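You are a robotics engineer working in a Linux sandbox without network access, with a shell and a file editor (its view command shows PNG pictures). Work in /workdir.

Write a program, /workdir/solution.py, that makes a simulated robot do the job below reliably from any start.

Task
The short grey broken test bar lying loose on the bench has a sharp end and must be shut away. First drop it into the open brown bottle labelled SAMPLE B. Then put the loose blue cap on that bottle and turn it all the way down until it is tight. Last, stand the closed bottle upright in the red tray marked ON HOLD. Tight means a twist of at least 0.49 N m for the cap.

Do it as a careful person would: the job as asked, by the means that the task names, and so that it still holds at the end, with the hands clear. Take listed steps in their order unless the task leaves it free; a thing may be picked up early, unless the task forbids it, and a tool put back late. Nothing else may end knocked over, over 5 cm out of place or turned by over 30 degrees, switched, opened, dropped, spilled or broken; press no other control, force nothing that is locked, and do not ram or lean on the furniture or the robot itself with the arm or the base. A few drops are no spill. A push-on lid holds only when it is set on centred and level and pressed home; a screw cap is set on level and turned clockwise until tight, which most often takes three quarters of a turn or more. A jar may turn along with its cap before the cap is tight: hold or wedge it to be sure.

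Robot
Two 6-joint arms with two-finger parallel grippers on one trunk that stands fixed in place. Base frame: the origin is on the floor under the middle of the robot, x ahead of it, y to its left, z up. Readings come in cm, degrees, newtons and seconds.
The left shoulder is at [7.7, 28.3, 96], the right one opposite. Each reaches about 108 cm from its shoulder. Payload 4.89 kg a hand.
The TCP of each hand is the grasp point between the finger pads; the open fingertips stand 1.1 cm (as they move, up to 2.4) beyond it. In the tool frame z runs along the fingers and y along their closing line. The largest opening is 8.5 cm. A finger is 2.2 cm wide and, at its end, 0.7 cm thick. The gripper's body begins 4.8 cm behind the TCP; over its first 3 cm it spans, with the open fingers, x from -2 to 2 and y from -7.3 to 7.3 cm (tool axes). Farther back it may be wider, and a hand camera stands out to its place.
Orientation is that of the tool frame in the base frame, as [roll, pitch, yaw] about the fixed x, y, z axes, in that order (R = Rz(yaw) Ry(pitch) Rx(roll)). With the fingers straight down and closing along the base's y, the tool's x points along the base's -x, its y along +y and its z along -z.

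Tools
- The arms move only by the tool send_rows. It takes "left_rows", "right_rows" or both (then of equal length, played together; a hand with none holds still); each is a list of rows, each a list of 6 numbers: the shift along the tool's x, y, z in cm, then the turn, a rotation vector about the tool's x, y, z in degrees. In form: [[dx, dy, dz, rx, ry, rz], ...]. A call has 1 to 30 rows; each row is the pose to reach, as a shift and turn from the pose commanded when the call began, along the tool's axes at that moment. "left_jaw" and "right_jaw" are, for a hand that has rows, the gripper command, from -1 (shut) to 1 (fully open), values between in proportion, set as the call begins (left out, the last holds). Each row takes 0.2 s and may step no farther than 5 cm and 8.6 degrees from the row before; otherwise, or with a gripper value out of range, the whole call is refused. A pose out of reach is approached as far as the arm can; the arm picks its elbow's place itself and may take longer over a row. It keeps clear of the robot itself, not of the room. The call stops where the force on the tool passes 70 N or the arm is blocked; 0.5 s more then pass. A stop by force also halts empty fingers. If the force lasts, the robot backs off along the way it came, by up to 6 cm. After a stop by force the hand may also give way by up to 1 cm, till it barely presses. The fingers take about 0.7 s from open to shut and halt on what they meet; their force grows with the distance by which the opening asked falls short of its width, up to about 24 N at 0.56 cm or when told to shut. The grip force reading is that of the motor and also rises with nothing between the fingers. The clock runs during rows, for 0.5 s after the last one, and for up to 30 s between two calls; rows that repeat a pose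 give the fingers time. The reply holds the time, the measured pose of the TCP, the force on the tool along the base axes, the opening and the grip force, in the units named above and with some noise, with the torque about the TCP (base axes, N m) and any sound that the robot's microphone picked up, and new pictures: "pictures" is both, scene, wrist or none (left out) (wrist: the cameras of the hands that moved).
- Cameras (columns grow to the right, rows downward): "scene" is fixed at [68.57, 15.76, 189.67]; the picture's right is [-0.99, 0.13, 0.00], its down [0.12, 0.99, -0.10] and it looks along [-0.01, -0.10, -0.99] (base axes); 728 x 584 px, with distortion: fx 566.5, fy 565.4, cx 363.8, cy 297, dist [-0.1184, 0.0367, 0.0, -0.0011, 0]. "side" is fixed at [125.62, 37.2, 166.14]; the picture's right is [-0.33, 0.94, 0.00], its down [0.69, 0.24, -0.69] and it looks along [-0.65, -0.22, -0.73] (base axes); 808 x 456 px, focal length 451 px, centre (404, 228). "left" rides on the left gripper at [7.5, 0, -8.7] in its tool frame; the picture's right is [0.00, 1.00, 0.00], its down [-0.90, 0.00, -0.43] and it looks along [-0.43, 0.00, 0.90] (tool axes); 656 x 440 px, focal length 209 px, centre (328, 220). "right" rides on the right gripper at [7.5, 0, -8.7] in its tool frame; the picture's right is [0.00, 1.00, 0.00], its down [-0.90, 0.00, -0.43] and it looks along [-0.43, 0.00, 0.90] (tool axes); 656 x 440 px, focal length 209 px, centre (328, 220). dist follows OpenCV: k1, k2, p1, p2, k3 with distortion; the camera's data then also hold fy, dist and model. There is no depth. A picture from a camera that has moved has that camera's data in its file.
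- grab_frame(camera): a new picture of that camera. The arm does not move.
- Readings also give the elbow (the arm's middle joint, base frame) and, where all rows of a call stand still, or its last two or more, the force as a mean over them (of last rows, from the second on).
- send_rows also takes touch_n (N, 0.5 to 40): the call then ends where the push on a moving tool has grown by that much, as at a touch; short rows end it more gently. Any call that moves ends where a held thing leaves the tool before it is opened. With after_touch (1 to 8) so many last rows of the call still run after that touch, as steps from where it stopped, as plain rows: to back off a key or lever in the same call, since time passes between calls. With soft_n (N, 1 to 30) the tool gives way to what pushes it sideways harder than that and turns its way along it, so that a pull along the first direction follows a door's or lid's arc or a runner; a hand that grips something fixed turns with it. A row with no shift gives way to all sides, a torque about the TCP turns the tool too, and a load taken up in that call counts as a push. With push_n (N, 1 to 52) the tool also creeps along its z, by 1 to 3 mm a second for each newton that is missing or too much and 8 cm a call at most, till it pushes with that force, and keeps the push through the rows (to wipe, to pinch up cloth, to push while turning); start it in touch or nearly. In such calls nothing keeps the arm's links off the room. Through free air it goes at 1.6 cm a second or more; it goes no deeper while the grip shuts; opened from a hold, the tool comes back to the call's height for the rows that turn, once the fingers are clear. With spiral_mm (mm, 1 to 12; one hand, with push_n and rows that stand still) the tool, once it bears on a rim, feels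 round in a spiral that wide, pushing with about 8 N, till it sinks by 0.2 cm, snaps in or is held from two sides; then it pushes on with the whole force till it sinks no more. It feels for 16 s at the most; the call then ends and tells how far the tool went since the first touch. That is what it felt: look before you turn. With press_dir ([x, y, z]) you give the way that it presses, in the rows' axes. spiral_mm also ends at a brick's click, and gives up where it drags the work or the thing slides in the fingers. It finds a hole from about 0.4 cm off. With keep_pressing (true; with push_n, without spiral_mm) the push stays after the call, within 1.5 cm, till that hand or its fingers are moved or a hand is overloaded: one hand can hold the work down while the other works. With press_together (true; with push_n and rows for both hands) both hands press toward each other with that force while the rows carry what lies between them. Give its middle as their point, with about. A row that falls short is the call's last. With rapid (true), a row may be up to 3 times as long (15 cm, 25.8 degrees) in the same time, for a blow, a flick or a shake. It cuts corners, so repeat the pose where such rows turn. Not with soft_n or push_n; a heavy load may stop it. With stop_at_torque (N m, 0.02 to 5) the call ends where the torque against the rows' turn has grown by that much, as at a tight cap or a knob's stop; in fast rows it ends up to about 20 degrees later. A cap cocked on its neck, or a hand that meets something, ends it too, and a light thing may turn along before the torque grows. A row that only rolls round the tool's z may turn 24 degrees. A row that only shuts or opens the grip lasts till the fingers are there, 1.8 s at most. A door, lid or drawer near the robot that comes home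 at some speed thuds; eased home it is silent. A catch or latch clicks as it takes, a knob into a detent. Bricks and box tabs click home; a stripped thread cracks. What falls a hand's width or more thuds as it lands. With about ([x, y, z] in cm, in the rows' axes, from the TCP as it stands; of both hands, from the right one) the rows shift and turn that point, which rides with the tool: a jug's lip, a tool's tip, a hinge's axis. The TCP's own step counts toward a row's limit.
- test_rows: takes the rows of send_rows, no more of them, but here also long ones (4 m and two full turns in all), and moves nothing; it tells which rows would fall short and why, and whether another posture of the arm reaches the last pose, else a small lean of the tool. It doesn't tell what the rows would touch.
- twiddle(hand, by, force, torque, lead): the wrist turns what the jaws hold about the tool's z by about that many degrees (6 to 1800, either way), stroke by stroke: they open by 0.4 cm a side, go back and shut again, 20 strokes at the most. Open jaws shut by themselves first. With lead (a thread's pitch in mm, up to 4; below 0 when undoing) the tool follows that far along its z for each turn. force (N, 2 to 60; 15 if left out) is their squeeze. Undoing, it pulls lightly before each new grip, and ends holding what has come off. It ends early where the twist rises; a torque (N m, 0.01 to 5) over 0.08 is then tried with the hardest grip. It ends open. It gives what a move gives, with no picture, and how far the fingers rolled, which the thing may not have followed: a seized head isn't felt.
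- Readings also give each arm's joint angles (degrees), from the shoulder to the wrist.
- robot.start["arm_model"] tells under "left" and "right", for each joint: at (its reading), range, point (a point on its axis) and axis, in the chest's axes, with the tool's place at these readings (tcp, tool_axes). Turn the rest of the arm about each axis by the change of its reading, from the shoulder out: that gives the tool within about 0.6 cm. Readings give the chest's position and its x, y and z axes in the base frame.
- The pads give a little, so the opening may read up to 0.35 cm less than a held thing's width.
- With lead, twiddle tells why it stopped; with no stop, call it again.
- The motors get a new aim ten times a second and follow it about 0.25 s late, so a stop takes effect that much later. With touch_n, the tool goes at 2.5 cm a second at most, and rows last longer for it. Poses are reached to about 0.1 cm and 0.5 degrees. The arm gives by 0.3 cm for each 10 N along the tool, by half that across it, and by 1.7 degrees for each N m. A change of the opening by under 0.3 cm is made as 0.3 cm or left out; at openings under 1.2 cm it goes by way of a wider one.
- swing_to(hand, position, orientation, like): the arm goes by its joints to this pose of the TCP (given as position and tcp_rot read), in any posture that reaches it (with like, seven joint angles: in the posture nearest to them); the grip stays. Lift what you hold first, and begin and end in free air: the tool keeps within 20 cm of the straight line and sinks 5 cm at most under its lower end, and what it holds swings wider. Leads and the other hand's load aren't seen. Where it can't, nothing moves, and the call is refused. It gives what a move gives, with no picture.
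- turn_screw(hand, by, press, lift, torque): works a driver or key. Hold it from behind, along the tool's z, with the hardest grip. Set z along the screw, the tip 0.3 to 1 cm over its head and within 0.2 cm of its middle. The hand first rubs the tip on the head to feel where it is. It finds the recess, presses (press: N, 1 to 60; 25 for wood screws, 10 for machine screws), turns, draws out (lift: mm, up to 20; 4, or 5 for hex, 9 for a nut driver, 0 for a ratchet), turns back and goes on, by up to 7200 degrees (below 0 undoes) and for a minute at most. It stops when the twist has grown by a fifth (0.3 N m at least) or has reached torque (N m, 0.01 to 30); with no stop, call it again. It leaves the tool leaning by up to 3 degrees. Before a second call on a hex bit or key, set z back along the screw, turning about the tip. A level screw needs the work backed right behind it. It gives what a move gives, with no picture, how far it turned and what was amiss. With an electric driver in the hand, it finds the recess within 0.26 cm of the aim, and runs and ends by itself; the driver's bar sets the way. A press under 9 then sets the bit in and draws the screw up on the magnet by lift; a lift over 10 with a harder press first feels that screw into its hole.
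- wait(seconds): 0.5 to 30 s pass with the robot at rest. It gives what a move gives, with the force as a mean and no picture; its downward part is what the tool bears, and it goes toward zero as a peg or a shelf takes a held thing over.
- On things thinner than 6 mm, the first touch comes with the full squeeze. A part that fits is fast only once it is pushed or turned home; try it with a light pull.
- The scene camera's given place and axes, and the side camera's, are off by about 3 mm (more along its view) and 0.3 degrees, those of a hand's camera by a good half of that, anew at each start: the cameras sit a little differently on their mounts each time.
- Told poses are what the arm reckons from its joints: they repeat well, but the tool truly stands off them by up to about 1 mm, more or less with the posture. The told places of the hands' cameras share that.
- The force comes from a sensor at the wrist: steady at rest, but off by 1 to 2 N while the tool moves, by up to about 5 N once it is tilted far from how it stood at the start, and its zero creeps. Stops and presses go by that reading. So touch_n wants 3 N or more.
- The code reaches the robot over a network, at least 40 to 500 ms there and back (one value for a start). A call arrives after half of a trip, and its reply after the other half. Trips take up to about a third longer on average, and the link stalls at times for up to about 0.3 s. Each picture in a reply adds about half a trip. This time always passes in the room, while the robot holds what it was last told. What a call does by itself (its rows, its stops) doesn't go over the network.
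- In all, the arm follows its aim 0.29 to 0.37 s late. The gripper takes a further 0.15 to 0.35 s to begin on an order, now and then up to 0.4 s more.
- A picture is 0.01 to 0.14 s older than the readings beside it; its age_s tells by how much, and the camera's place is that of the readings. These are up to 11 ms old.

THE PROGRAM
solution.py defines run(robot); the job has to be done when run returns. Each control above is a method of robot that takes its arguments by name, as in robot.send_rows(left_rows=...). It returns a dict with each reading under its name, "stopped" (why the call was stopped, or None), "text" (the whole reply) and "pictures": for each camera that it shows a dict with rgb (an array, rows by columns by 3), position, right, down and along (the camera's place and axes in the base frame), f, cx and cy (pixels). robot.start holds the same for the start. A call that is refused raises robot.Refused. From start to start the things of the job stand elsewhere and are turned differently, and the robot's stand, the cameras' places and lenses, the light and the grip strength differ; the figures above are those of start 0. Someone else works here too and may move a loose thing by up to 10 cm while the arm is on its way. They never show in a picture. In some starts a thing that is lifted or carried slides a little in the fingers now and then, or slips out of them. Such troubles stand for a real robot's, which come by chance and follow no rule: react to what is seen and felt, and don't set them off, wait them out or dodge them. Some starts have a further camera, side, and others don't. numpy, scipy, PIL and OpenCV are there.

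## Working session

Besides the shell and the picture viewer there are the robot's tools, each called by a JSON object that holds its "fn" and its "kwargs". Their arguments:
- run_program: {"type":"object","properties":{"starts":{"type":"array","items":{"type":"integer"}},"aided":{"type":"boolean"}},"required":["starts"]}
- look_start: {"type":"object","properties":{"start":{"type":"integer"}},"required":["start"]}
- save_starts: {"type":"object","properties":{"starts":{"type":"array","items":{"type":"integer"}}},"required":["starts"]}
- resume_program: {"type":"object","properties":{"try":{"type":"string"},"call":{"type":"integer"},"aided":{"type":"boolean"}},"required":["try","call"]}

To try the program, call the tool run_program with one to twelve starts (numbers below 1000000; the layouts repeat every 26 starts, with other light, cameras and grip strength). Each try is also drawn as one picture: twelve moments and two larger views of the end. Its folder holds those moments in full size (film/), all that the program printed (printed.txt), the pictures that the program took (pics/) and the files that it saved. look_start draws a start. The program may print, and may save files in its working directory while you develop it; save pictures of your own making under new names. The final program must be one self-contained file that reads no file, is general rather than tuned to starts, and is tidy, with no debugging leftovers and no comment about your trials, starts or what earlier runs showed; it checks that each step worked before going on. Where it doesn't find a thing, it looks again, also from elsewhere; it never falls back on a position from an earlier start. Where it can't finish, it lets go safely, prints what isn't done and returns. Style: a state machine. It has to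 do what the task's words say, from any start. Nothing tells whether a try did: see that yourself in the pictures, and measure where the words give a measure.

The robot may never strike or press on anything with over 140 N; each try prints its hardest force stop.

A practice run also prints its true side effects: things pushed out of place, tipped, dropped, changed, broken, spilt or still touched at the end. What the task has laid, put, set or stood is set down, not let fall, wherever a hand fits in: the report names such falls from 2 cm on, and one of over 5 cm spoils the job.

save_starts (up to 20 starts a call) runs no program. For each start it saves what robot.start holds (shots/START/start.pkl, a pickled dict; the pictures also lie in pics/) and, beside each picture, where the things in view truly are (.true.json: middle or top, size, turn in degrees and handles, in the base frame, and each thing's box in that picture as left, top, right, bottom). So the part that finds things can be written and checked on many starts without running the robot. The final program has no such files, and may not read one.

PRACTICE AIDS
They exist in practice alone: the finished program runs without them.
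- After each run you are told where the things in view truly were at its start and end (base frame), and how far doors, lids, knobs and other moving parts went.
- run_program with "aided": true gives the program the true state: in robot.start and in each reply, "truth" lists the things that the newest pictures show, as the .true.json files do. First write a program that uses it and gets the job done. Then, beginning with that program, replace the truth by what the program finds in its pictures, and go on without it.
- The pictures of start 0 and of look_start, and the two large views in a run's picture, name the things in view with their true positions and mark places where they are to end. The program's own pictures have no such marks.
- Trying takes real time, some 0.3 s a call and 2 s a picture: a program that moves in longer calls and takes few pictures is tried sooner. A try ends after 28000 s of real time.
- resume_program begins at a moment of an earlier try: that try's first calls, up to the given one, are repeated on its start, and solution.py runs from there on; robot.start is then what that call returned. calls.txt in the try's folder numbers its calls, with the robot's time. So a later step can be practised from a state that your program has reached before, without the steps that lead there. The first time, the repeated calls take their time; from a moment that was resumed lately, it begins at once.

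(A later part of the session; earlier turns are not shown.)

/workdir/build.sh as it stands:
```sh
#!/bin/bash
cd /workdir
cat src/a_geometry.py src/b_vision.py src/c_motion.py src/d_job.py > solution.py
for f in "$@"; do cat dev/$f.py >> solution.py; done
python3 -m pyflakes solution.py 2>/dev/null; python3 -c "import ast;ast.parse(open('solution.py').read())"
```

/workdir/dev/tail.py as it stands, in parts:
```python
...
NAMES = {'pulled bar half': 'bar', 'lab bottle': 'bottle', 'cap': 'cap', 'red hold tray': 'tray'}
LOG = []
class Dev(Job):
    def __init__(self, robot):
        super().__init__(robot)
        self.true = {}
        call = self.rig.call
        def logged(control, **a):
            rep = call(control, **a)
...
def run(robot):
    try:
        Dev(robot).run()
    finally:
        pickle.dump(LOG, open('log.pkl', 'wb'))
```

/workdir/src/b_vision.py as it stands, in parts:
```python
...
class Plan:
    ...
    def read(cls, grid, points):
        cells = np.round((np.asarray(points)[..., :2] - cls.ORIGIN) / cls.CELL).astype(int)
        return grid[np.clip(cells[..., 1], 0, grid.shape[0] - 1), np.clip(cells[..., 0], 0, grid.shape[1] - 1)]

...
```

{"fn": "run_program", "kwargs": {"starts": [0,3], "aided": true}}

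```text
start 0: the program ran to its end; ended at 195 s after 92 calls; force stops 0; side effects: none; picture: runs/009_start0/film.png
truly, at the start (base frame, cm): pulled bar half middle [75.0, 22.1, 80.8], turned 90.0 degrees; lab bottle middle [68.3, 13.1, 86.8], turned -1.0 degrees; red hold tray middle [93.3, 13.9, 81.5], turned -5.0 degrees
truly, at the end (base frame, cm): pulled bar half middle [93.1, 14.2, 85.8], turned -25.0 degrees; lab bottle middle [92.7, 14.5, 87.2], turned -3.0 degrees; red hold tray middle [93.3, 13.9, 81.5], turned -5.0 degrees
truly, parts that move: third gauging bench drawer slides from 0 (shut) to 380 (open) mm: 0 at the start, 0 to 0 on the way, 0 at the end; fourth gauging bench top drawer slides from 0 (shut) to 380 (open) mm: 0 at the start, 0 to 0 on the way, 0 at the end; fourth gauging bench middle drawer slides from 0 (shut) to 380 (open) mm: 0 at the start, 0 to 0 on the way, 0 at the end
SURVEY
   t 5.1 n 3 {'bottle': ([68.1, 13.7, 86.8], [0.0, 0.0, 1.0]), 'cap': ([76.6, -4.4, 81.3], [0.0, 0.0, 1.0]), 'bar': ([74.8, 22.5, 80.8], [-0.0, -1.0, 0.0])} tray [92.99 14.41]
CHOOSE
   plan ('left', 105, 1.8, -16)
TAKE_BAR
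   sight 5 left bar err [-0.06 -0.02 -0.05] was [-0.18  0.38 -0.05]
   load 9 bar belief err [ 0.02 -0.02 -0.05] tilt 90 seen-belief (array([-0.72,  0.23,  2.05]), -7.2)
DROP_BAR
   sight 13 left bottle err [ 0.3  -0.19  0.  ] was [-0.2   0.56  0.  ]
   load 14 bar belief err [-0.06  0.02 -0.04] tilt 180 seen-belief (array([-0.1 , -0.03, -0.01]), 5.5)
   sight 18 left bottle err [ 0.5  -0.51  0.  ] was [ 0.3  -0.19  0.  ]
SURVEY
   t 45.5 n 22 {'bottle': ([68.1, 13.7, 86.8], [0.0, 0.0, 1.0]), 'cap': ([76.6, -4.4, 81.3], [0.0, 0.0, 1.0])} tray [93.  14.4]
CHOOSE
   plan [('left', 65, 5.6, -25), ('right', 0, 1.3, 174)]
INSPECT_BOTTLE
   sight 24 right bottle err [-0.03 -0.14  0.  ] was [-0.2   0.56  0.  ]
   sight 27 right bottle err [ 0.16 -0.02  0.  ] was [-0.03 -0.14  0.  ]
HOLD_BOTTLE
   sight 31 left bottle err [ 0.3  -0.23  0.  ] was [ 0.07 -0.08  0.  ]
TAKE_CAP
   sight 37 right cap err [ 0.08 -0.13  0.  ] was [-0.4   0.58  0.  ]
   load 41 cap belief err [ 0.07 -0.04 -0.  ] tilt 0 seen-belief (array([ 0.04,  0.14, -0.09]), 3.2)
SET_CAP
   load 44 cap belief err [ 0.09 -0.02  0.01] tilt 0 seen-belief (array([ 0.11,  0.14, -0.06]), -2.7)
  set: touched True 12.05
TIGHTEN
  turn 120.0 -0.02 [68.24 13.   94.43] [ 0.4 -0.4  6.3] 4.69
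  turn 240.0 0.01 [68.24 13.11 94.29] [-2.2  1.4  6. ] 4.69
  turn 360.0 0.0 [68.23 13.1  94.16] [-0.7 -1.1  8.4] 4.69
  turn 432.0 0.47 [68.17 13.13 94.08] [-2.8 -2.   8.3] 4.69
  turn 440.0 0.86 [68.14 13.18 94.07] [-3.5 -2.3  8.4] 4.69
SURVEY
   t 164.1 n 77 {'bottle': ([67.9, 13.7, 87.1], [0.0, 0.0, 1.0])} tray [93.01 14.4 ]
CHOOSE
   plan [('left', 55, 7.0, -25), [93.0, 14.4, 87.4]]
TAKE_BOTTLE
   sight 79 left bottle err [ 0.25 -0.19  0.3 ] was [-0.22  0.52  0.3 ]
   load 83 bottle belief err [ 0.24 -0.11  0.3 ] tilt 0 seen-belief (array([ 0.07, -0.07,  0.11]), 0.7)
STORE_BOTTLE
SURVEY
   t 195.1 n 92 {'bottle': ([92.4, 14.9, 87.1], [0.0, 0.0, 1.0])} tray [92.99 14.4 ]
CHOOSE
The bar is shut in the bottle, the cap is tight and the bottle stands in the red tray.
   plan ('left', 55, 7.0, -25)

start 3: the program ran to its end; ended at 242 s after 93 calls; force stops 0; side effects: none; picture: runs/009_start3/film.png
truly, at the start (base frame, cm): pulled bar half middle [75.0, 22.0, 80.8], turned 90.0 degrees; lab bottle middle [79.0, 7.6, 86.8], turned 7.0 degrees; red hold tray middle [99.2, 12.4, 81.5], turned -26.0 degrees
truly, at the end (base frame, cm): lab bottle middle [99.2, 12.5, 87.2], turned 15.0 degrees; red hold tray middle [99.2, 12.4, 81.5], turned -26.0 degrees
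truly, parts that move: third gauging bench drawer slides from 0 (shut) to 380 (open) mm: 0 at the start, 0 to 0 on the way, 0 at the end; fourth gauging bench top drawer slides from 0 (shut) to 380 (open) mm: 0 at the start, 0 to 0 on the way, 0 at the end
SURVEY
   t 6.2 n 3 {'bottle': ([79.4, 7.7, 86.8], [0.0, 0.0, 1.0]), 'cap': ([77.3, -4.9, 81.3], [0.0, 0.0, 1.0]), 'bar': ([75.3, 21.9, 80.8], [-0.0, -1.0, 0.0])} tray [99.42 12.42]
CHOOSE
   plan ('left', 105, 1.8, -16)
TAKE_BAR
   sight 5 left bar err [ 0.07 -0.02 -0.05] was [ 0.3  -0.07 -0.05]
   load 9 bar belief err [ 0.02 -0.02 -0.05] tilt 90 seen-belief (array([-1.01, -0.37,  2.55]), -15.7)
DROP_BAR
   sight 13 left bottle err [-0.45  0.13  0.  ] was [0.35 0.08 0.  ]
   load 14 bar belief err [-0.36  0.22  0.08] tilt 174 seen-belief (array([ 0.16, -0.09,  0.37]), -4.0)
   sight 18 left bottle err [ 0.4  -0.41  0.  ] was [-0.45  0.13  0.  ]
SURVEY
   t 56.5 n 22 {'bottle': ([79.3, 7.7, 86.8], [0.0, 0.0, 1.0]), 'cap': ([77.3, -4.9, 81.3], [0.0, 0.0, 1.0])} tray [99.41 12.41]
CHOOSE
   plan [('right', 65, 5.6, 4), ('left', 0, 1.3, 132)]
INSPECT_BOTTLE
   sight 24 left bottle err [-0.16  0.07  0.  ] was [0.31 0.11 0.  ]
   sight 27 left bottle err [ 0.05 -0.1   0.  ] was [-0.16  0.07  0.  ]
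HOLD_BOTTLE
   sight 30 right bottle err [0.64 0.06 0.  ] was [-0.05 -0.01  0.  ]
TAKE_CAP
   sight 36 left cap err [-0.16 -0.1   0.  ] was [0.32 0.05 0.  ]
   load 40 cap belief err [-0.01  0.05 -0.  ] tilt 0 seen-belief (array([ 0.25,  0.1 , -0.5 ]), 5.4)
SET_CAP
   load 43 cap belief err [ 0.02  0.05 -0.01] tilt 0 seen-belief (array([ 0.21,  0.09, -0.29]), -2.0)
  set: touched True 12.0
TIGHTEN
  turn 120.0 0.03 [78.98  7.63 94.46] [-0.8  2.1  8.2] 4.64
  turn 240.0 0.03 [78.98  7.6  94.31] [-0.4  0.5  8.7] 4.64
  turn 360.0 0.04 [78.99  7.59 94.24] [0.  0.5 6.2] 4.68
  turn 408.0 0.15 [79.    7.59 94.19] [-1.6  0.6  8.3] 4.68
  turn 416.0 0.43 [78.97  7.6  94.18] [-0.4  0.5  6.7] 4.68
  turn 424.0 0.7 [78.94  7.61 94.18] [ 0.4 -1.1  6.4] 4.68
  turn 432.0 0.89 [78.96  7.58 94.17] [-1.7 -0.7  9.8] 4.68
SURVEY
   t 200.7 n 78 {'bottle': ([78.9, 7.6, 87.1], [0.0, 0.0, 1.0])} tray [99.41 12.4 ]
CHOOSE
   plan [('left', 55, 7.0, -25), [99.4, 12.4, 87.4]]
TAKE_BOTTLE
   sight 80 left bottle err [ 0.17 -0.11  0.3 ] was [-0.05  0.    0.3 ]
   load 84 bottle belief err [ 0.19 -0.07  0.3 ] tilt 0 seen-belief (array([-0.03, -0.07,  0.09]), 1.9)
STORE_BOTTLE
SURVEY
   t 240.9 n 93 {'bottle': ([99.3, 12.5, 87.1], [0.0, 0.0, 1.0])} tray [99.41 12.42]
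CHOOSE
The bar is shut in the bottle, the cap is tight and the bottle stands in the red tray.
   plan ('left', 55, 7.0, -25)
```

```bash
cd /workdir; python3 - <<'EOF'
s=open('dev/tail.py').read()
s=s.replace("LOG = []\n","""LOG = []
import builtins
LINES = []
def print(*a):
    line = ' '.join(str(x) for x in a); LINES.append(line)
    if line.startswith(('Setback', 'Not done', '!')): builtins.print(len(LOG), line[:150])
""")
s=s.replace("        pickle.dump(LOG, open('log.pkl', 'wb'))","        pickle.dump(LOG, open('log.pkl', 'wb')); open('dev.txt', 'w').write('\\n'.join(LINES) + '\\n')")
open('dev/tail.py','w').write(s)
EOF
./build.sh tail
```

```text
(no output)
```

{"fn": "run_program", "kwargs": {"starts": [1,2,4,5,6,7,8,9,10,11,12,13], "aided": true}}

```text
start 1: the program ran to its end; ended at 224 s after 106 calls; force stops 0; side effects: none; picture: runs/010_start1/film.png
truly, at the start (base frame, cm): pulled bar half middle [75.0, 22.0, 80.8], turned 90.0 degrees; lab bottle middle [66.7, 25.9, 86.8], turned 53.0 degrees; red hold tray middle [104.1, 14.1, 81.5], turned 105.0 degrees
truly, at the end (base frame, cm): pulled bar half middle [104.4, 13.8, 85.8], turned 1.0 degrees; lab bottle middle [104.5, 13.7, 87.2], turned 57.0 degrees; red hold tray middle [104.1, 14.1, 81.5], turned 105.0 degrees
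truly, parts that move: third gauging bench drawer slides from 0 (shut) to 380 (open) mm: 0 at the start, 0 to 0 on the way, 0 at the end; fourth gauging bench top drawer slides from 0 (shut) to 380 (open) mm: 0 at the start, 0 to 0 on the way, 0 at the end; fourth gauging bench middle drawer slides from 0 (shut) to 380 (open) mm: 0 at the start, 0 to 0 on the way, 0 at the end

start 2: the program crashed; ended at 245 s after 124 calls; force stops 0; side effects: lab bottle is still touched; picture: runs/010_start2/film.png
truly, at the start (base frame, cm): pulled bar half middle [75.0, 17.0, 80.8], turned 90.0 degrees; lab bottle middle [68.2, 13.5, 86.8], turned 179.0 degrees; red hold tray middle [92.0, 7.5, 81.5], turned -116.0 degrees
truly, at the end (base frame, cm): pulled bar half middle [67.5, 13.2, 85.1], turned -34.0 degrees; lab bottle middle [67.9, 13.2, 86.8], turned 144.0 degrees; red hold tray middle [92.0, 7.5, 81.5], turned -116.0 degrees; cap middle [67.9, 13.2, 92.9], turned 2.0 degrees; third gauging bench drawer middle [77.0, 34.0, 66.5], slid to 0.0 (shut 0.0, open 38.0); green accepted tray middle [95.0, 33.0, 81.5], turned -89.0 degrees; inspection card middle [98.0, -8.0, 80.0], turned -94.0 degrees; flat washer middle [93.0, 49.2, 80.5], turned 90.0 degrees
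truly, parts that move: third gauging bench drawer slides from 0 (shut) to 380 (open) mm: 0 at the start, 0 to 0 on the way, 0 at the end; fourth gauging bench top drawer slides from 0 (shut) to 380 (open) mm: 0 at the start, 0 to 0 on the way, 0 at the end; fourth gauging bench middle drawer slides from 0 (shut) to 380 (open) mm: 0 at the start, 0 to 0 on the way, 0 at the end
18 Setback: the bottle is not where it was.
26 Setback: the bottle is not where it was.
102 Setback: the right hand lost what it held.
Traceback (most recent call last):
  File "solution.py", line 1498, in run
    Dev(robot).run()
    ~~~~~~~~~~~~~~^^
  File "solution.py", line 1118, in run
    state = getattr(self, state.name.lower())()
  File "solution.py", line 1387, in tighten
    hand.set_fingers(grip.width + 1.2)
                     ^^^^^^^^^^
AttributeError: 'NoneType' object has no attribute 'width'

start 4: the program ran to its end; ended at 126 s after 106 calls; force stops 0; side effects: tensile half is still touched; picture: runs/010_start4/film.png
truly, at the start (base frame, cm): pulled bar half middle [75.0, 17.0, 80.8], turned 90.0 degrees; lab bottle middle [64.2, 5.8, 86.8], turned -41.0 degrees; red hold tray middle [95.3, 10.6, 81.5], turned 73.0 degrees
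truly, at the end (base frame, cm): pulled bar half middle [64.8, 5.5, 100.3], turned -32.0 degrees; lab bottle middle [64.2, 5.8, 86.8], turned -41.0 degrees; red hold tray middle [95.3, 10.6, 81.5], turned 73.0 degrees; cap middle [77.0, -10.0, 81.3], turned 90.0 degrees
truly, parts that move: third gauging bench drawer slides from 0 (shut) to 380 (open) mm: 0 at the start, 0 to 0 on the way, 0 at the end
18 Setback: the bar met the bottle.
26 Setback: the bar met the bottle.
34 Setback: the bar met the bottle.
42 Setback: the bar met the bottle.
50 Setback: the bar met the bottle.
58 Setback: the bar met the bottle.
66 Setback: the bar met the bottle.
74 Setback: the bar met the bottle.
82 Setback: the bar met the bottle.
90 Setback: the bar met the bottle.
98 Setback: the bar met the bottle.
106 Setback: the bar met the bottle.
106 Not done.

start 5: the program ran to its end; ended at 248 s after 108 calls; force stops 0; side effects: none; picture: runs/010_start5/film.png
truly, at the start (base frame, cm): pulled bar half middle [75.0, 22.0, 80.8], turned 90.0 degrees; lab bottle middle [88.1, -3.9, 86.8], turned -1.0 degrees; red hold tray middle [101.3, 16.4, 81.5], turned 41.0 degrees
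truly, at the end (base frame, cm): pulled bar half middle [101.0, 17.0, 85.9], turned -14.0 degrees; lab bottle middle [101.3, 16.4, 87.2], turned 1.0 degrees; red hold tray middle [101.3, 16.4, 81.5], turned 41.0 degrees
truly, parts that move: third gauging bench drawer slides from 0 (shut) to 380 (open) mm: 0 at the start, 0 to 0 on the way, 0 at the end; fourth gauging bench top drawer slides from 0 (shut) to 380 (open) mm: 0 at the start, 0 to 0 on the way, 0 at the end; fourth gauging bench middle drawer slides from 0 (shut) to 380 (open) mm: 0 at the start, 0 to 0 on the way, 0 at the end

start 6: the program ran to its end; ended at 605 s after 198 calls; force stops 0; side effects: none; picture: runs/010_start6/film.png
truly, at the start (base frame, cm): pulled bar half middle [75.0, 22.0, 80.8], turned 90.0 degrees; lab bottle middle [74.4, 3.4, 86.8], turned 8.0 degrees; red hold tray middle [102.4, 17.7, 81.5], turned 163.0 degrees
truly, at the end (base frame, cm): lab bottle middle [101.7, 18.1, 87.2], turned 122.0 degrees; red hold tray middle [102.4, 17.7, 81.5], turned 163.0 degrees
truly, parts that move: third gauging bench drawer slides from 0 (shut) to 380 (open) mm: 0 at the start, 0 to 0 on the way, 0 at the end; fourth gauging bench top drawer slides from 0 (shut) to 380 (open) mm: 0 at the start, 0 to 0 on the way, 0 at the end; fourth gauging bench middle drawer slides from 0 (shut) to 380 (open) mm: 0 at the start, 0 to 0 on the way, 0 at the end
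80 Setback: the cap does not go over the neck.

start 7: the program ran to its end; ended at 216 s after 103 calls; force stops 0; side effects: none; picture: runs/010_start7/film.png
truly, at the start (base frame, cm): pulled bar half middle [75.0, 12.0, 80.8], turned 90.0 degrees; lab bottle middle [72.5, 1.2, 86.8], turned 170.0 degrees; red hold tray middle [102.5, 4.5, 81.5], turned 152.0 degrees; cap middle [77.0, -15.0, 81.3], turned 90.0 degrees
truly, at the end (base frame, cm): lab bottle middle [101.3, 5.1, 87.2], turned 178.0 degrees; red hold tray middle [102.5, 4.5, 81.5], turned 152.0 degrees
truly, parts that move: third gauging bench drawer slides from 0 (shut) to 380 (open) mm: 0 at the start, 0 to 0 on the way, 0 at the end; fourth gauging bench top drawer slides from 0 (shut) to 380 (open) mm: 0 at the start, 0 to 0 on the way, 0 at the end; fourth gauging bench middle drawer slides from 0 (shut) to 380 (open) mm: 0 at the start, 0 to 0 on the way, 0 at the end
18 Setback: the bottle is not where it was.

start 8: the program ran to its end; ended at 257 s after 122 calls; force stops 0; side effects: none; picture: runs/010_start8/film.png
truly, at the start (base frame, cm): pulled bar half middle [75.0, 17.0, 80.8], turned 90.0 degrees; lab bottle middle [64.2, -6.5, 86.8], turned -132.0 degrees; red hold tray middle [91.8, 6.0, 81.5], turned -75.0 degrees; cap middle [77.0, -10.0, 81.3], turned 90.0 degrees
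truly, at the end (base frame, cm): pulled bar half middle [93.3, 7.1, 85.4], turned -25.0 degrees; lab bottle middle [93.0, 7.0, 87.2], turned 144.0 degrees; red hold tray middle [93.3, 6.8, 81.5], turned -80.0 degrees
truly, parts that move: third gauging bench drawer slides from 0 (shut) to 380 (open) mm: 0 at the start, 0 to 0 on the way, 0 at the end; fourth gauging bench top drawer slides from 0 (shut) to 380 (open) mm: 0 at the start, 0 to 0 on the way, 0 at the end; fourth gauging bench middle drawer slides from 0 (shut) to 380 (open) mm: 0 at the start, 0 to 0 on the way, 0 at the end
87 Setback: the right hand lost what it held.
91 Setback: the bottle is not where it was.

start 9: the program ran to its end; ended at 208 s after 94 calls; force stops 0; side effects: none; picture: runs/010_start9/film.png
truly, at the start (base frame, cm): pulled bar half middle [75.0, 22.0, 80.8], turned 90.0 degrees; lab bottle middle [71.0, 7.9, 86.8], turned 80.0 degrees; red hold tray middle [98.8, 12.2, 81.5], turned 164.0 degrees; cap middle [77.0, -5.0, 81.3], turned 90.0 degrees
truly, at the end (base frame, cm): pulled bar half middle [99.3, 12.8, 85.8], turned -19.0 degrees; lab bottle middle [98.7, 13.1, 87.2], turned 88.0 degrees; red hold tray middle [98.8, 12.2, 81.5], turned 164.0 degrees
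truly, parts that move: third gauging bench drawer slides from 0 (shut) to 380 (open) mm: 0 at the start, 0 to 0 on the way, 0 at the end; fourth gauging bench top drawer slides from 0 (shut) to 380 (open) mm: 0 at the start, 0 to 0 on the way, 0 at the end; fourth gauging bench middle drawer slides from 0 (shut) to 380 (open) mm: 0 at the start, 0 to 0 on the way, 0 at the end

start 10: the program ran to its end; ended at 201 s after 95 calls; force stops 0; side effects: none; picture: runs/010_start10/film.png
truly, at the start (base frame, cm): pulled bar half middle [75.0, 22.0, 80.8], turned 90.0 degrees; lab bottle middle [66.6, 0.7, 86.8], turned 55.0 degrees; red hold tray middle [90.9, 11.8, 81.5], turned -79.0 degrees; cap middle [77.0, -5.0, 81.3], turned 90.0 degrees
truly, at the end (base frame, cm): lab bottle middle [90.6, 11.9, 87.2], turned 69.0 degrees; red hold tray middle [90.9, 11.8, 81.5], turned -79.0 degrees
truly, parts that move: third gauging bench drawer slides from 0 (shut) to 380 (open) mm: 0 at the start, 0 to 0 on the way, 0 at the end; fourth gauging bench top drawer slides from 0 (shut) to 380 (open) mm: 0 at the start, 0 to 0 on the way, 0 at the end; fourth gauging bench middle drawer slides from 0 (shut) to 380 (open) mm: 0 at the start, 0 to 0 on the way, 0 at the end

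start 11: the program ran to its end; ended at 269 s after 109 calls; force stops 0; side effects: none; picture: runs/010_start11/film.png
truly, at the start (base frame, cm): pulled bar half middle [80.0, 17.0, 80.8], turned 90.0 degrees; lab bottle middle [71.6, -10.0, 86.8], turned 69.0 degrees; red hold tray middle [99.3, 9.4, 81.5], turned -78.0 degrees
truly, at the end (base frame, cm): pulled bar half middle [99.4, 9.9, 85.8], turned -50.0 degrees; lab bottle middle [99.6, 9.7, 87.2], turned 71.0 degrees; red hold tray middle [99.3, 9.4, 81.5], turned -78.0 degrees
truly, parts that move: third gauging bench drawer slides from 0 (shut) to 380 (open) mm: 0 at the start, 0 to 0 on the way, 0 at the end; fourth gauging bench top drawer slides from 0 (shut) to 380 (open) mm: 0 at the start, 0 to 0 on the way, 0 at the end; fourth gauging bench middle drawer slides from 0 (shut) to 380 (open) mm: 0 at the start, 0 to 0 on the way, 0 at the end

start 12: the program crashed; ended at 261 s after 130 calls; force stops 0; side effects: lab bottle is still touched; picture: runs/010_start12/film.png
truly, at the start (base frame, cm): pulled bar half middle [75.0, 22.1, 80.8], turned 90.0 degrees; lab bottle middle [84.9, -1.5, 86.8], turned 99.0 degrees; red hold tray middle [90.5, 17.9, 81.5], turned -16.0 degrees
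truly, at the end (base frame, cm): pulled bar half middle [68.4, 4.4, 85.1], turned -110.0 degrees; lab bottle middle [68.4, 4.2, 86.8], turned 52.0 degrees; red hold tray middle [90.5, 17.9, 81.5], turned -16.0 degrees; cap middle [68.4, 4.2, 92.9], turned -8.0 degrees; inspection card middle [98.0, -3.0, 80.0], turned -94.0 degrees; third gauging bench drawer middle [77.0, 39.0, 66.5], slid to 0.0 (shut 0.0, open 38.0); green accepted tray middle [95.0, 38.0, 81.5], turned -89.0 degrees
truly, parts that move: third gauging bench drawer slides from 0 (shut) to 380 (open) mm: 0 at the start, 0 to 0 on the way, 0 at the end; fourth gauging bench top drawer slides from 0 (shut) to 380 (open) mm: 0 at the start, 0 to 0 on the way, 0 at the end; fourth gauging bench middle drawer slides from 0 (shut) to 380 (open) mm: 0 at the start, 0 to 0 on the way, 0 at the end
108 Setback: the right hand lost what it held.
Traceback (most recent call last):
  File "solution.py", line 1498, in run
    Dev(robot).run()
    ~~~~~~~~~~~~~~^^
  File "solution.py", line 1118, in run
    state = getattr(self, state.name.lower())()
  File "solution.py", line 1387, in tighten
    hand.set_fingers(grip.width + 1.2)
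                     ^^^^^^^^^^
AttributeError: 'NoneType' object has no attribute 'width'

start 13: the program crashed; ended at 244 s after 114 calls; force stops 0; side effects: lab bottle is still touched; picture: runs/010_start13/film.png
truly, at the start (base frame, cm): pulled bar half middle [75.0, 17.0, 80.8], turned 90.0 degrees; lab bottle middle [65.9, -10.3, 86.8], turned 42.0 degrees; red hold tray middle [90.9, 9.9, 81.5], turned -5.0 degrees; cap middle [77.0, -10.0, 81.3], turned 90.0 degrees
truly, at the end (base frame, cm): lab bottle middle [64.2, -9.9, 86.8], turned 5.0 degrees; red hold tray middle [90.9, 9.9, 81.5], turned -5.0 degrees; cap middle [64.2, -9.9, 92.9], turned 15.0 degrees; fourth gauging bench top drawer middle [77.0, -28.0, 66.5], slid to 0.0 (shut 0.0, open 38.0); inspection card middle [98.0, -8.0, 80.0], turned -94.0 degrees; fourth gauging bench middle drawer middle [75.8, -28.0, 47.3], slid to 0.0 (shut 0.0, open 38.0)
truly, parts that move: third gauging bench drawer slides from 0 (shut) to 380 (open) mm: 0 at the start, 0 to 0 on the way, 0 at the end; fourth gauging bench top drawer slides from 0 (shut) to 380 (open) mm: 0 at the start, 0 to 0 on the way, 0 at the end; fourth gauging bench middle drawer slides from 0 (shut) to 380 (open) mm: 0 at the start, 0 to 0 on the way, 0 at the end
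88 Setback: the right hand lost what it held.
Traceback (most recent call last):
  File "solution.py", line 1498, in run
    Dev(robot).run()
    ~~~~~~~~~~~~~~^^
  File "solution.py", line 1118, in run
    state = getattr(self, state.name.lower())()
  File "solution.py", line 1387, in tighten
    hand.set_fingers(grip.width + 1.2)
                     ^^^^^^^^^^
AttributeError: 'NoneType' object has no attribute 'width'
```

```bash
cd /workdir; for s in 2 12 13; do echo == $s; grep -v "^CHOOSE\|^SURVEY\|plan" runs/010_start$s/dev.txt | sed -n '/SET_CAP/,$p' | cut -c1-170 | head -40; done
```

```text
== 2
SET_CAP
   load 60 cap belief err [-0.14 -0.08  0.03] tilt 0 seen-belief (array([ 0.21, -0.05, -0.22]), 2.0)
  set: touched True 12.03
TIGHTEN
  turn 120.0 0.05 [68.21 13.5  94.43] [1.8 1.1 8.1] 4.63
  turn 240.0 0.03 [68.19 13.4  94.31] [ 1.9 -1.6  8. ] 4.63
  turn 360.0 0.05 [68.1  13.45 94.16] [1.1 2.2 4.8] 4.68
   @ 85 168.0 ['stopped in row 4 (right hand): the torque grew by the amount asked; the commanded pose is now the measured one']
   @ 86 169.1 ['stopped in row 3 (right hand): the torque grew by the amount asked; the commanded pose is now the measured one']
   @ 87 170.4 ['stopped in row 3 (right hand): the torque grew by the amount asked; the commanded pose is now the measured one']
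  turn 480.0 -0.87 [68.12 13.42 94.08] [0.4 1.9 0.7] 4.68
   @ 88 171.6 ['stopped in row 3 (right hand): the torque grew by the amount asked; the commanded pose is now the measured one']
   @ 89 172.8 ['stopped in row 3 (right hand): the torque grew by the amount asked; the commanded pose is now the measured one']
   @ 90 174.1 ['stopped in row 3 (right hand): the torque grew by the amount asked; the commanded pose is now the measured one']
   @ 91 175.3 ['stopped in row 3 (right hand): the torque grew by the amount asked; the commanded pose is now the measured one']
   @ 92 176.6 ['stopped in row 3 (right hand): the torque grew by the amount asked; the commanded pose is now the measured one']
  turn 600.0 -0.85 [68.18 13.34 94.05] [2.6 2.2 1.6] 4.63
   @ 93 177.8 ['stopped in row 3 (right hand): the torque grew by the amount asked; the commanded pose is now the measured one']
   @ 94 179.0 ['stopped in row 3 (right hand): the torque grew by the amount asked; the commanded pose is now the measured one']
   @ 95 180.2 ['stopped in row 3 (right hand): the torque grew by the amount asked; the commanded pose is now the measured one']
   @ 96 181.4 ['stopped in row 3 (right hand): the torque grew by the amount asked; the commanded pose is now the measured one']
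   @ 97 182.5 ['stopped in row 3 (right hand): the torque grew by the amount asked; the commanded pose is now the measured one']
  turn 720.0 -0.91 [68.28 13.13 94.03] [1.5 2.2 0.8] 4.68
   @ 98 183.7 ['stopped in row 3 (right hand): the torque grew by the amount asked; the commanded pose is now the measured one']
   @ 99 185.0 ['stopped in row 3 (right hand): the torque grew by the amount asked; the commanded pose is now the measured one']
   @ 100 186.3 ['stopped in row 4 (right hand): the torque grew by the amount asked; the commanded pose is now the measured one']
   @ 101 187.6 ['stopped in row 3 (right hand): the torque grew by the amount asked; the commanded pose is now the measured one']
   @ 102 188.8 ['stopped in row 3 (right hand): the torque grew by the amount asked; the commanded pose is now the measured one']
Setback: the right hand lost what it held.
RECOVER
   t 203.9 n 107 {'bottle': ([68.4, 13.1, 87.1], [0.0, 0.0, 1.0])} tray [92.36  7.37]
INSPECT_BOTTLE
   sight 109 left bottle err [-0.19 -0.02  0.3 ] was [ 0.55 -0.12  0.3 ]
   sight 112 left bottle err [ 0.1  -0.01  0.3 ] was [-0.19 -0.02  0.3 ]
HOLD_BOTTLE
   sight 115 right bottle err [0.37 0.32 0.3 ] was [-0.05 -0.02  0.3 ]
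TIGHTEN
  turn 120.0 0.03 [ 40.17  42.1  110.78] [-0.3  0.3  0.4] 8.52
== 12
SET_CAP
   load 58 cap belief err [0.02 0.03 0.03] tilt 0 seen-belief (array([ 0.17, -0.18, -0.03]), 1.2)
  set: touched True 12.02
TIGHTEN
  turn 120.0 0.03 [69.43  5.5  94.36] [-3.3 -1.9  6.1] 4.6
  turn 240.0 0.0 [69.44  5.57 94.25] [-3.8 -0.1  8.1] 4.6
  turn 360.0 -0.01 [69.42  5.54 94.12] [-0.4  0.1  5.9] 4.67
   @ 83 176.1 ['stopped in row 4 (right hand): the torque grew by the amount asked; the commanded pose is now the measured one']
   @ 84 177.3 ['stopped in row 3 (right hand): the torque grew by the amount asked; the commanded pose is now the measured one']
   @ 85 178.5 ['stopped in row 3 (right hand): the torque grew by the amount asked; the commanded pose is now the measured one']
  turn 480.0 -0.92 [69.35  5.5  94.05] [-0.8  1.1  0.8] 4.67
   @ 86 179.7 ['stopped in row 3 (right hand): the torque grew by the amount asked; the commanded pose is now the measured one']
   @ 87 180.9 ['stopped in row 3 (right hand): the torque grew by the amount asked; the commanded pose is now the measured one']
   @ 88 182.1 ['stopped in row 3 (right hand): the torque grew by the amount asked; the commanded pose is now the measured one']
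   @ 89 183.3 ['stopped in row 3 (right hand): the torque grew by the amount asked; the commanded pose is now the measured one']
   @ 90 184.5 ['stopped in row 3 (right hand): the torque grew by the amount asked; the commanded pose is now the measured one']
  turn 600.0 -0.77 [69.38  5.38 93.97] [0.2 1.8 1. ] 4.65
   @ 91 185.7 ['stopped in row 3 (right hand): the torque grew by the amount asked; the commanded pose is now the measured one']
   @ 92 186.9 ['stopped in row 3 (right hand): the torque grew by the amount asked; the commanded pose is now the measured one']
   @ 93 188.0 ['stopped in row 3 (right hand): the torque grew by the amount asked; the commanded pose is now the measured one']
   @ 94 189.1 ['stopped in row 3 (right hand): the torque grew by the amount asked; the commanded pose is now the measured one']
   @ 95 190.2 ['stopped in row 3 (right hand): the torque grew by the amount asked; the commanded pose is now the measured one']
  turn 720.0 -0.31 [69.42  5.3  93.94] [-0.3  1.   1.4] 4.67
   @ 96 191.3 ['stopped in row 3 (right hand): the torque grew by the amount asked; the commanded pose is now the measured one']
   @ 97 192.4 ['stopped in row 3 (right hand): the torque grew by the amount asked; the commanded pose is now the measured one']
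   @ 98 193.5 ['stopped in row 3 (right hand): the torque grew by the amount asked; the commanded pose is now the measured one']
   @ 99 194.6 ['stopped in row 3 (right hand): the torque grew by the amount asked; the commanded pose is now the measured one']
   @ 100 195.7 ['stopped in row 3 (right hand): the torque grew by the amount asked; the commanded pose is now the measured one']
  turn 840.0 -0.92 [69.41  5.15 93.93] [2.5 0.4 0.6] 4.67
   @ 101 196.9 ['stopped in row 3 (right hand): the torque grew by the amount asked; the commanded pose is now the measured one']
   @ 102 198.1 ['stopped in row 3 (right hand): the torque grew by the amount asked; the commanded pose is now the measured one']
   @ 103 199.3 ['stopped in row 3 (right hand): the torque grew by the amount asked; the commanded pose is now the measured one']
   @ 104 200.5 ['stopped in row 3 (right hand): the torque grew by the amount asked; the commanded pose is now the measured one']
   @ 105 201.7 ['stopped in row 3 (right hand): the torque grew by the amount asked; the commanded pose is now the measured one']
  turn 960.0 -0.68 [69.42  4.84 93.95] [1.  1.1 0.9] 4.6
   @ 106 202.8 ['stopped in row 3 (right hand): the torque grew by the amount asked; the commanded pose is now the measured one']
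   @ 107 204.0 ['stopped in row 3 (right hand): the torque grew by the amount asked; the commanded pose is now the measured one']
   @ 108 205.4 ['stopped in row 4 (right hand): the torque grew by the amount asked; the commanded pose is now the measured one']
Setback: the right hand lost what it held.
RECOVER
== 13
SET_CAP
   load 44 cap belief err [-0.04 -0.1  -0.04] tilt 0 seen-belief (array([ 0.22, -0.28,  0.1 ]), -6.2)
  set: touched True 13.6
   @ 47 112.9 ['the right tool went since the first touch: [-0.03, -0.13, -1.56]', 'stopped in row 3 (right hand): it sank and bears again, or is held from two sides; the
  spiral 12.02 [-0.08 -0.11 12.02]
TIGHTEN
  turn 120.0 0.0 [ 66.02 -10.29  94.43] [2.5 1.8 8.3] 4.59
  turn 240.0 0.03 [ 66.02 -10.38  94.29] [ 0.5 -1.8  6.1] 4.59
  turn 360.0 0.02 [ 66.02 -10.31  94.19] [-1.2  0.2  6.7] 4.68
   @ 70 154.7 ['stopped in row 4 (right hand): the torque grew by the amount asked; the commanded pose is now the measured one']
   @ 71 155.9 ['stopped in row 3 (right hand): the torque grew by the amount asked; the commanded pose is now the measured one']
   @ 72 157.3 ['stopped in row 4 (right hand): the torque grew by the amount asked; the commanded pose is now the measured one']
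  turn 480.0 -0.77 [ 66.06 -10.21  94.01] [0.4 1.1 0.1] 4.65
   @ 73 158.6 ['stopped in row 4 (right hand): the torque grew by the amount asked; the commanded pose is now the measured one']
   @ 74 160.0 ['stopped in row 4 (right hand): the torque grew by the amount asked; the commanded pose is now the measured one']
   @ 75 161.2 ['stopped in row 3 (right hand): the torque grew by the amount asked; the commanded pose is now the measured one']
   @ 76 162.4 ['stopped in row 3 (right hand): the torque grew by the amount asked; the commanded pose is now the measured one']
   @ 77 163.8 ['stopped in row 3 (right hand): the torque grew by the amount asked; the commanded pose is now the measured one']
  turn 600.0 -0.82 [ 66.02 -10.19  93.9 ] [-0.9  1.   0.1] 4.65
   @ 78 165.1 ['stopped in row 3 (right hand): the torque grew by the amount asked; the commanded pose is now the measured one']
   @ 79 166.4 ['stopped in row 3 (right hand): the torque grew by the amount asked; the commanded pose is now the measured one']
   @ 80 167.6 ['stopped in row 3 (right hand): the torque grew by the amount asked; the commanded pose is now the measured one']
   @ 81 168.9 ['stopped in row 3 (right hand): the torque grew by the amount asked; the commanded pose is now the measured one']
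   @ 82 170.1 ['stopped in row 3 (right hand): the torque grew by the amount asked; the commanded pose is now the measured one']
  turn 720.0 -0.87 [ 66.09 -10.28  93.81] [1.8 1.3 0.2] 4.68
   @ 83 171.4 ['stopped in row 3 (right hand): the torque grew by the amount asked; the commanded pose is now the measured one']
   @ 84 172.7 ['stopped in row 4 (right hand): the torque grew by the amount asked; the commanded pose is now the measured one']
   @ 85 174.0 ['stopped in row 3 (right hand): the torque grew by the amount asked; the commanded pose is now the measured one']
   @ 86 175.2 ['stopped in row 3 (right hand): the torque grew by the amount asked; the commanded pose is now the measured one']
   @ 87 176.5 ['stopped in row 4 (right hand): the torque grew by the amount asked; the commanded pose is now the measured one']
  turn 840.0 -0.36 [ 66.36 -10.62  93.72] [ 1.8 -2.9  1.4] 4.28
Setback: the right hand lost what it held.
RECOVER
   t 195.2 n 94 {'bottle': ([64.4, -10.5, 87.1], [0.0, 0.0, 1.0])} tray [90.63  9.64]
INSPECT_BOTTLE
   sight 96 right bottle err [0.13 0.18 0.3 ] was [ 0.32 -0.47  0.3 ]
   sight 99 right bottle err [ 0.09 -0.    0.3 ] was [0.13 0.18 0.3 ]
HOLD_BOTTLE
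   sight 103 left bottle err [ 0.83 -0.53  0.3 ] was [0.11 0.09 0.3 ]
TIGHTEN
```

```bash
cd /workdir; for s in 1 2 4 5 6 7 8 9 10 11 12 13; do echo == $s; grep "load .* bar\|sight.*left bottle\|sight.*bar\|DROP" runs/010_start$s/dev.txt | sed -n '/sight.*bar/,$p' | head -6 | grep -v DROP | cut -c1-130; done
```

```text
== 1
   sight 18 left bar err [-0.42  0.2  -0.05] was [ 0.5  -0.43 -0.05]
   load 22 bar belief err [-0.03  0.1  -0.05] tilt 90 seen-belief (array([-0.65,  0.44,  1.88]), -8.4)
   sight 26 left bottle err [0.03 0.25 0.  ] was [ 0.38 -0.36  0.  ]
   load 27 bar belief err [ 0.04 -0.01  0.13] tilt 180 seen-belief (array([ 0.8 ,  0.23, -0.09]), -5.6)
   sight 31 left bottle err [0.08 0.26 0.  ] was [0.03 0.25 0.  ]
== 2
   sight 5 left bar err [ 0.05  0.17 -0.05] was [ 0.47 -0.28 -0.05]
   load 9 bar belief err [-0.09  0.17 -0.05] tilt 90 seen-belief (array([-0.37,  0.01,  2.17]), -7.0)
   sight 13 left bottle err [ 0.25 -0.37  0.  ] was [ 0.58 -0.14  0.  ]
   load 14 bar belief err [-0.17 -0.03  0.21] tilt 179 seen-belief (array([ 0.23, -0.13,  0.58]), -2.1)
   sight FAILED 18 left bottle old err [ 0.25 -0.37  0.  ]
== 4
   sight 5 left bar err [-0.08  0.22 -0.05] was [ 0.32  0.04 -0.05]
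   load 9 bar belief err [-0.08  0.12 -0.05] tilt 90 seen-belief (array([0.4 , 0.14, 2.5 ]), -12.8)
   sight 13 left bottle err [0.01 0.12 0.  ] was [0.33 0.11 0.  ]
   load 14 bar belief err [-0.55  0.32  0.1 ] tilt 173 seen-belief (array([-0.25,  0.18,  0.65]), 1.9)
== 5
   sight 5 left bar err [-0.12 -0.01 -0.05] was [ 0.35 -0.28 -0.05]
   load 9 bar belief err [ 0.02 -0.11 -0.05] tilt 90 seen-belief (array([-1.09,  0.31,  2.36]), -13.1)
   sight 13 left bottle err [ 0.4  -0.11  0.  ] was [ 0.37 -0.07  0.  ]
   load 14 bar belief err [ 0.12 -0.12  0.13] tilt 180 seen-belief (array([0.28, 0.12, 0.23]), -9.6)
   sight 18 left bottle err [ 0.44 -0.14  0.  ] was [ 0.4  -0.11  0.  ]
== 6
   sight 5 left bar err [-0.06  0.29 -0.05] was [ 0.05  0.25 -0.05]
   load 9 bar belief err [-0.03  0.19 -0.05] tilt 90 seen-belief (array([-0.81,  0.26,  2.48]), -14.4)
   sight 13 left bottle err [ 0.4  -0.06  0.  ] was [0.2  0.29 0.  ]
   load 14 bar belief err [ 0.08 -0.07  0.21] tilt 180 seen-belief (array([ 1.07,  0.22, -0.29]), -15.4)
   sight 18 left bottle err [ 0.45 -0.07  0.  ] was [ 0.4  -0.06  0.  ]
== 7
   sight 5 left bar err [-0.17  0.03 -0.05] was [-0.8   0.38 -0.05]
   load 9 bar belief err [-0.04  0.03 -0.05] tilt 90 seen-belief (array([-1.19,  0.31,  2.03]), -10.5)
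   sight 13 left bottle err [ 0.38 -0.13  0.  ] was [-0.64  0.57  0.  ]
   load 14 bar belief err [ 0.01  0.03 -0.04] tilt 179 seen-belief (array([-0.12,  0.08,  0.1 ]), 2.1)
   sight FAILED 18 left bottle old err [ 0.38 -0.13  0.  ]
== 8
   sight 5 left bar err [-0.05  0.07 -0.05] was [-0.27  0.15 -0.05]
   load 9 bar belief err [ 0.02  0.07 -0.05] tilt 90 seen-belief (array([-0.97,  0.23,  2.17]), -6.7)
   sight 13 left bottle err [-0.2   0.23  0.  ] was [-0.17  0.2   0.  ]
   load 14 bar belief err [ 0.06  0.04 -0.02] tilt 180 seen-belief (array([ 0.14,  0.01, -0.01]), -2.7)
   sight 18 left bottle err [-0.06  0.07  0.  ] was [-0.2   0.23  0.  ]
== 9
   sight 5 left bar err [-0.02  0.02 -0.05] was [-0.1   0.89 -0.05]
   load 9 bar belief err [-0.05  0.02 -0.05] tilt 90 seen-belief (array([-1.75, -0.36,  2.48]), -13.9)
   sight 13 left bottle err [ 0.05 -0.15  0.  ] was [-0.07  0.67  0.  ]
   load 14 bar belief err [-0.27  0.15 -0.06] tilt 176 seen-belief (array([-0.32, -0.01,  0.3 ]), 4.5)
   sight 18 left bottle err [ 0.4  -0.41  0.  ] was [ 0.05 -0.15  0.  ]
== 10
   sight 5 left bar err [ 0.03 -0.   -0.05] was [-0.05 -0.05 -0.05]
   load 9 bar belief err [ 0.01 -0.   -0.05] tilt 90 seen-belief (array([-1.33, -0.36,  2.53]), -13.5)
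   sight 13 left bottle err [-0.52  0.06  0.  ] was [0.18 0.15 0.  ]
   load 14 bar belief err [-0.05 -0.02 -0.12] tilt 180 seen-belief (array([ 0.02, -0.14,  0.13]), -0.1)
   sight 18 left bottle err [ 0.13 -0.23  0.  ] was [-0.52  0.06  0.  ]
== 11
   sight 5 left bar err [ 0.21  0.13 -0.05] was [ 0.62  0.28 -0.05]
   load 9 bar belief err [ 0.01  0.13 -0.05] tilt 90 seen-belief (array([-0.74, -0.03,  2.6 ]), -14.8)
   sight 13 left bottle err [ 0.35 -0.56  0.  ] was [0.57 0.16 0.  ]
   load 14 bar belief err [-0.04 -0.09  0.1 ] tilt 179 seen-belief (array([ 0.06, -0.13,  0.48]), -6.1)
   sight 18 left bottle err [ 0.6  -0.68  0.  ] was [ 0.35 -0.56  0.  ]
== 12
   sight 5 left bar err [-0.03 -0.23 -0.05] was [ 0.35 -0.44 -0.05]
   load 9 bar belief err [-0.02 -0.23 -0.05] tilt 90 seen-belief (array([ 0.25, -0.04,  2.38]), -10.7)
   sight 13 left bottle err [-0.2  -0.18  0.  ] was [ 0.45 -0.33  0.  ]
   load 14 bar belief err [-0.24  0.05 -0.34] tilt 177 seen-belief (array([-0.29, -0.14,  0.39]), -2.0)
   sight 18 left bottle err [ 0.16 -0.36  0.  ] was [-0.2  -0.18  0.  ]
== 13
   sight 5 left bar err [-0.04 -0.   -0.05] was [-0.1  -0.38 -0.05]
   load 9 bar belief err [-0.05 -0.   -0.05] tilt 90 seen-belief (array([-1.15, -0.12,  1.88]), -11.4)
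   sight 13 left bottle err [ 0.51 -0.25  0.  ] was [-0.1  -0.28  0.  ]
   load 14 bar belief err [ 0.    0.06 -0.14] tilt 180 seen-belief (array([-0.25,  0.09,  0.68]), -0.7)
   sight 18 left bottle err [ 1.19 -0.72  0.  ] was [ 0.51 -0.25  0.  ]
```

```bash
cd /workdir; sed -n '/INSPECT/,/TIGHTEN/p' runs/010_start6/dev.txt | cut -c1-150 | grep -v "^CHOOSE\|^SURVEY" | head -90 | awk 'NR<28 || NR>44'; echo; sed -n '/TAKE_BOTTLE/,$p' runs/010_start8/dev.txt | cut -c1-190; for s in 1 5 7 9 10 11 6 8; do grep "turn\|set:" runs/010_start$s/dev.txt | grep -v "turn 120\|turn 240\|turn 360" | cut -c1-22 | tail -7 | tr '\n' ' '; echo; done
```

```text
INSPECT_BOTTLE
   sight 24 right bottle err [-0.17  0.22  0.  ] was [0.2  0.29 0.  ]
   sight 27 right bottle err [-0.15 -0.03  0.  ] was [-0.17  0.22  0.  ]
HOLD_BOTTLE
   sight 31 left bottle err [ 0.98 -0.35  0.  ] was [-0.16  0.1   0.  ]
TAKE_CAP
   sight 37 right cap err [-0.21  0.01  0.  ] was [0.02 0.34 0.  ]
   load 41 cap belief err [-0.11  0.11  0.  ] tilt 0 seen-belief (array([ 0.09,  0.06, -0.17]), 2.7)
SET_CAP
   load 44 cap belief err [-0.21  0.02 -0.02] tilt 0 seen-belief (array([ 0.4 , -0.13, -0.26]), -9.0)
  set: touched True 13.61
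   @ 47 126.7 ['the right tool went since the first touch: [-0.62, 0.15, 0.0]']
  spiral 13.6 [-0.63  0.2  13.6 ]
  set: touched True 13.59
   @ 52 149.9 ['the right tool went since the first touch: [-0.6, 0.05, 0.01]']
  spiral 13.62 [-0.05  0.07 13.62]
  set: touched True 13.62
   @ 57 173.0 ['the right tool went since the first touch: [0.08, 0.6, 0.0]']
  spiral 13.6 [ 0.38  1.08 13.6 ]
  set: touched True 13.62
   @ 63 197.4 ['the right tool went since the first touch: [-0.61, 0.1, 0.01]']
  spiral 13.59 [-0.85  0.62 13.59]
  set: touched True 13.63
   @ 68 220.5 ['the right tool went since the first touch: [-0.14, -0.02, 0.0]']
  spiral 13.61 [-0.75 -0.01 13.61]
  set: touched True 13.6
   @ 73 243.7 ['the right tool went since the first touch: [-0.62, 0.13, 0.0]']
   sight 107 right bottle err [-0.2   0.25  0.  ] was [0.29 0.35 0.  ]
   sight 110 right bottle err [-0.15 -0.02  0.  ] was [-0.2   0.25  0.  ]
HOLD_BOTTLE
   sight 114 left bottle err [ 0.88 -0.28  0.  ] was [-0.17  0.12  0.  ]
TAKE_CAP
   sight 120 right cap err [-0.24  0.11  0.  ] was [0.08 0.45 0.  ]
   load 124 cap belief err [-0.24  0.03 -0.  ] tilt 0 seen-belief (array([ 0.12, -0.06, -0.21]), 3.3)
SET_CAP
   load 127 cap belief err [-0.25  0.03 -0.06] tilt 0 seen-belief (array([ 0.26, -0.16, -0.25]), -1.4)
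  set: touched True 13.59
   @ 130 410.0 ['the right tool went since the first touch: [-0.59, 0.1, 0.0]']
  spiral 13.58 [-0.63  0.07 13.58]
  set: touched True 13.57
   @ 135 433.1 ['the right tool went since the first touch: [0.12, 0.65, -0.01]']
  spiral 13.56 [ 0.78  0.69 13.56]
  set: touched True 13.56
   @ 140 456.2 ['the right tool went since the first touch: [-0.59, 0.18, 0.0]']
  spiral 13.57 [-0.33  0.71 13.57]
  set: touched True 13.57
   @ 145 479.3 ['the right tool went since the first touch: [0.15, 0.61, -0.01]']
  spiral 13.55 [-0.14  1.13 13.55]
  set: touched True 13.6
   @ 150 504.2 ['the right tool went since the first touch: [-0.35, 0.23, -1.53]', 'stopped in row 3 (right hand): it sank and bears again, or is held
  spiral 12.03 [-0.96  0.23 12.03]
TIGHTEN

TAKE_BOTTLE
   sight 81 right bottle err [0.68 0.35 0.3 ] was [-0.13  0.2   0.3 ]
   load 85 bottle belief err [0.58 0.35 0.3 ] tilt 0 seen-belief (array([ 0.01, -0.07, -0.18]), 1.8)
STORE_BOTTLE
   @ 87 177.1 ['stopped in row 9 (right hand): the held thing left the tool; the commanded pose is now the measured one']
Setback: the right hand lost what it held.
RECOVER
SURVEY
   t 182.8 n 89 {'bottle': ([81.6, 6.8, 83.5], [0.6, 0.8, 0.0])} tray [92.99  7.  ]
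CHOOSE
   plan [('left', 62, 5.2, -25), [70.0, 0.0, 87.1]]
REARRANGE
   sight FAILED 91 left bottle old err [ 0.14  0.7  -0.9 ]
Setback: the bottle is not where it was.
RECOVER
SURVEY
   t 193.8 n 93 {'bottle': ([81.6, 6.8, 83.5], [0.6, 0.8, 0.0])} tray [93.    6.99]
CHOOSE
   plan [('left', 62, 5.2, -25), [70.0, 0.0, 87.1]]
REARRANGE
   sight 95 left bottle err [ 0.26  0.16 -0.9 ] was [ 0.14  0.7  -0.9 ]
   load 99 bottle belief err [ 0.27  0.26 -0.8 ] tilt 81 seen-belief (array([ 0.37,  0.11, -0.32]), -15.4)
SURVEY
   t 226.1 n 107 {'bottle': ([69.8, 0.1, 87.1], [0.0, 0.0, 1.0])} tray [93.05  7.01]
CHOOSE
   plan [('left', 55, 7.0, -33), [93.1, 7.0, 87.4]]
TAKE_BOTTLE
   sight 109 left bottle err [0.11 0.06 0.3 ] was [-0.25  0.19  0.3 ]
   load 113 bottle belief err [0.07 0.05 0.3 ] tilt 0 seen-belief (array([ 0.  , -0.11,  0.12]), 0.4)
STORE_BOTTLE
SURVEY
   t 256.4 n 122 {'bottle': ([92.6, 7.1, 87.1], [0.0, 0.0, 1.0])} tray [93.06  7.01]
CHOOSE
The bar is shut in the bottle, the cap is tight and the bottle stands in the red tray.
   plan ('left', 55, 7.0, -33)
  set: touched True 12   turn 408.0 0.22 [69.   turn 416.0 0.47 [69.   turn 424.0 0.7 [69.8   turn 432.0 0.92 [69. 
  set: touched True 13   turn 416.0 0.31 [69.   turn 424.0 0.65 [69.   turn 432.0 0.68 [69.   turn 440.0 0.86 [69. 
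  set: touched True 12   turn 408.0 0.15 [72.   turn 416.0 0.3 [72.4   turn 424.0 0.61 [72.   turn 432.0 0.92 [72. 
  set: touched True 13   turn 408.0 0.17 [70.   turn 416.0 0.42 [70.   turn 424.0 0.7 [70.8   turn 432.0 0.91 [70. 
  set: touched True 13   turn 416.0 0.42 [66.   turn 424.0 0.7 [66.7   turn 432.0 0.89 [66. 
  set: touched True 13   set: touched True 13   set: touched True 13   turn 408.0 0.16 [ 71   turn 416.0 0.42 [ 71   turn 424.0 0.67 [ 71   turn 432.0 0.92 [ 71 
  set: touched True 13   set: touched True 13   set: touched True 13   turn 408.0 0.16 [73.   turn 416.0 0.38 [73.   turn 424.0 0.64 [73.   turn 432.0 0.92 [73. 
  set: touched True 12   turn 408.0 0.18 [64.   turn 416.0 0.46 [64.   turn 424.0 0.71 [64.   turn 432.0 0.74 [64.   turn 440.0 0.75 [64. 
```

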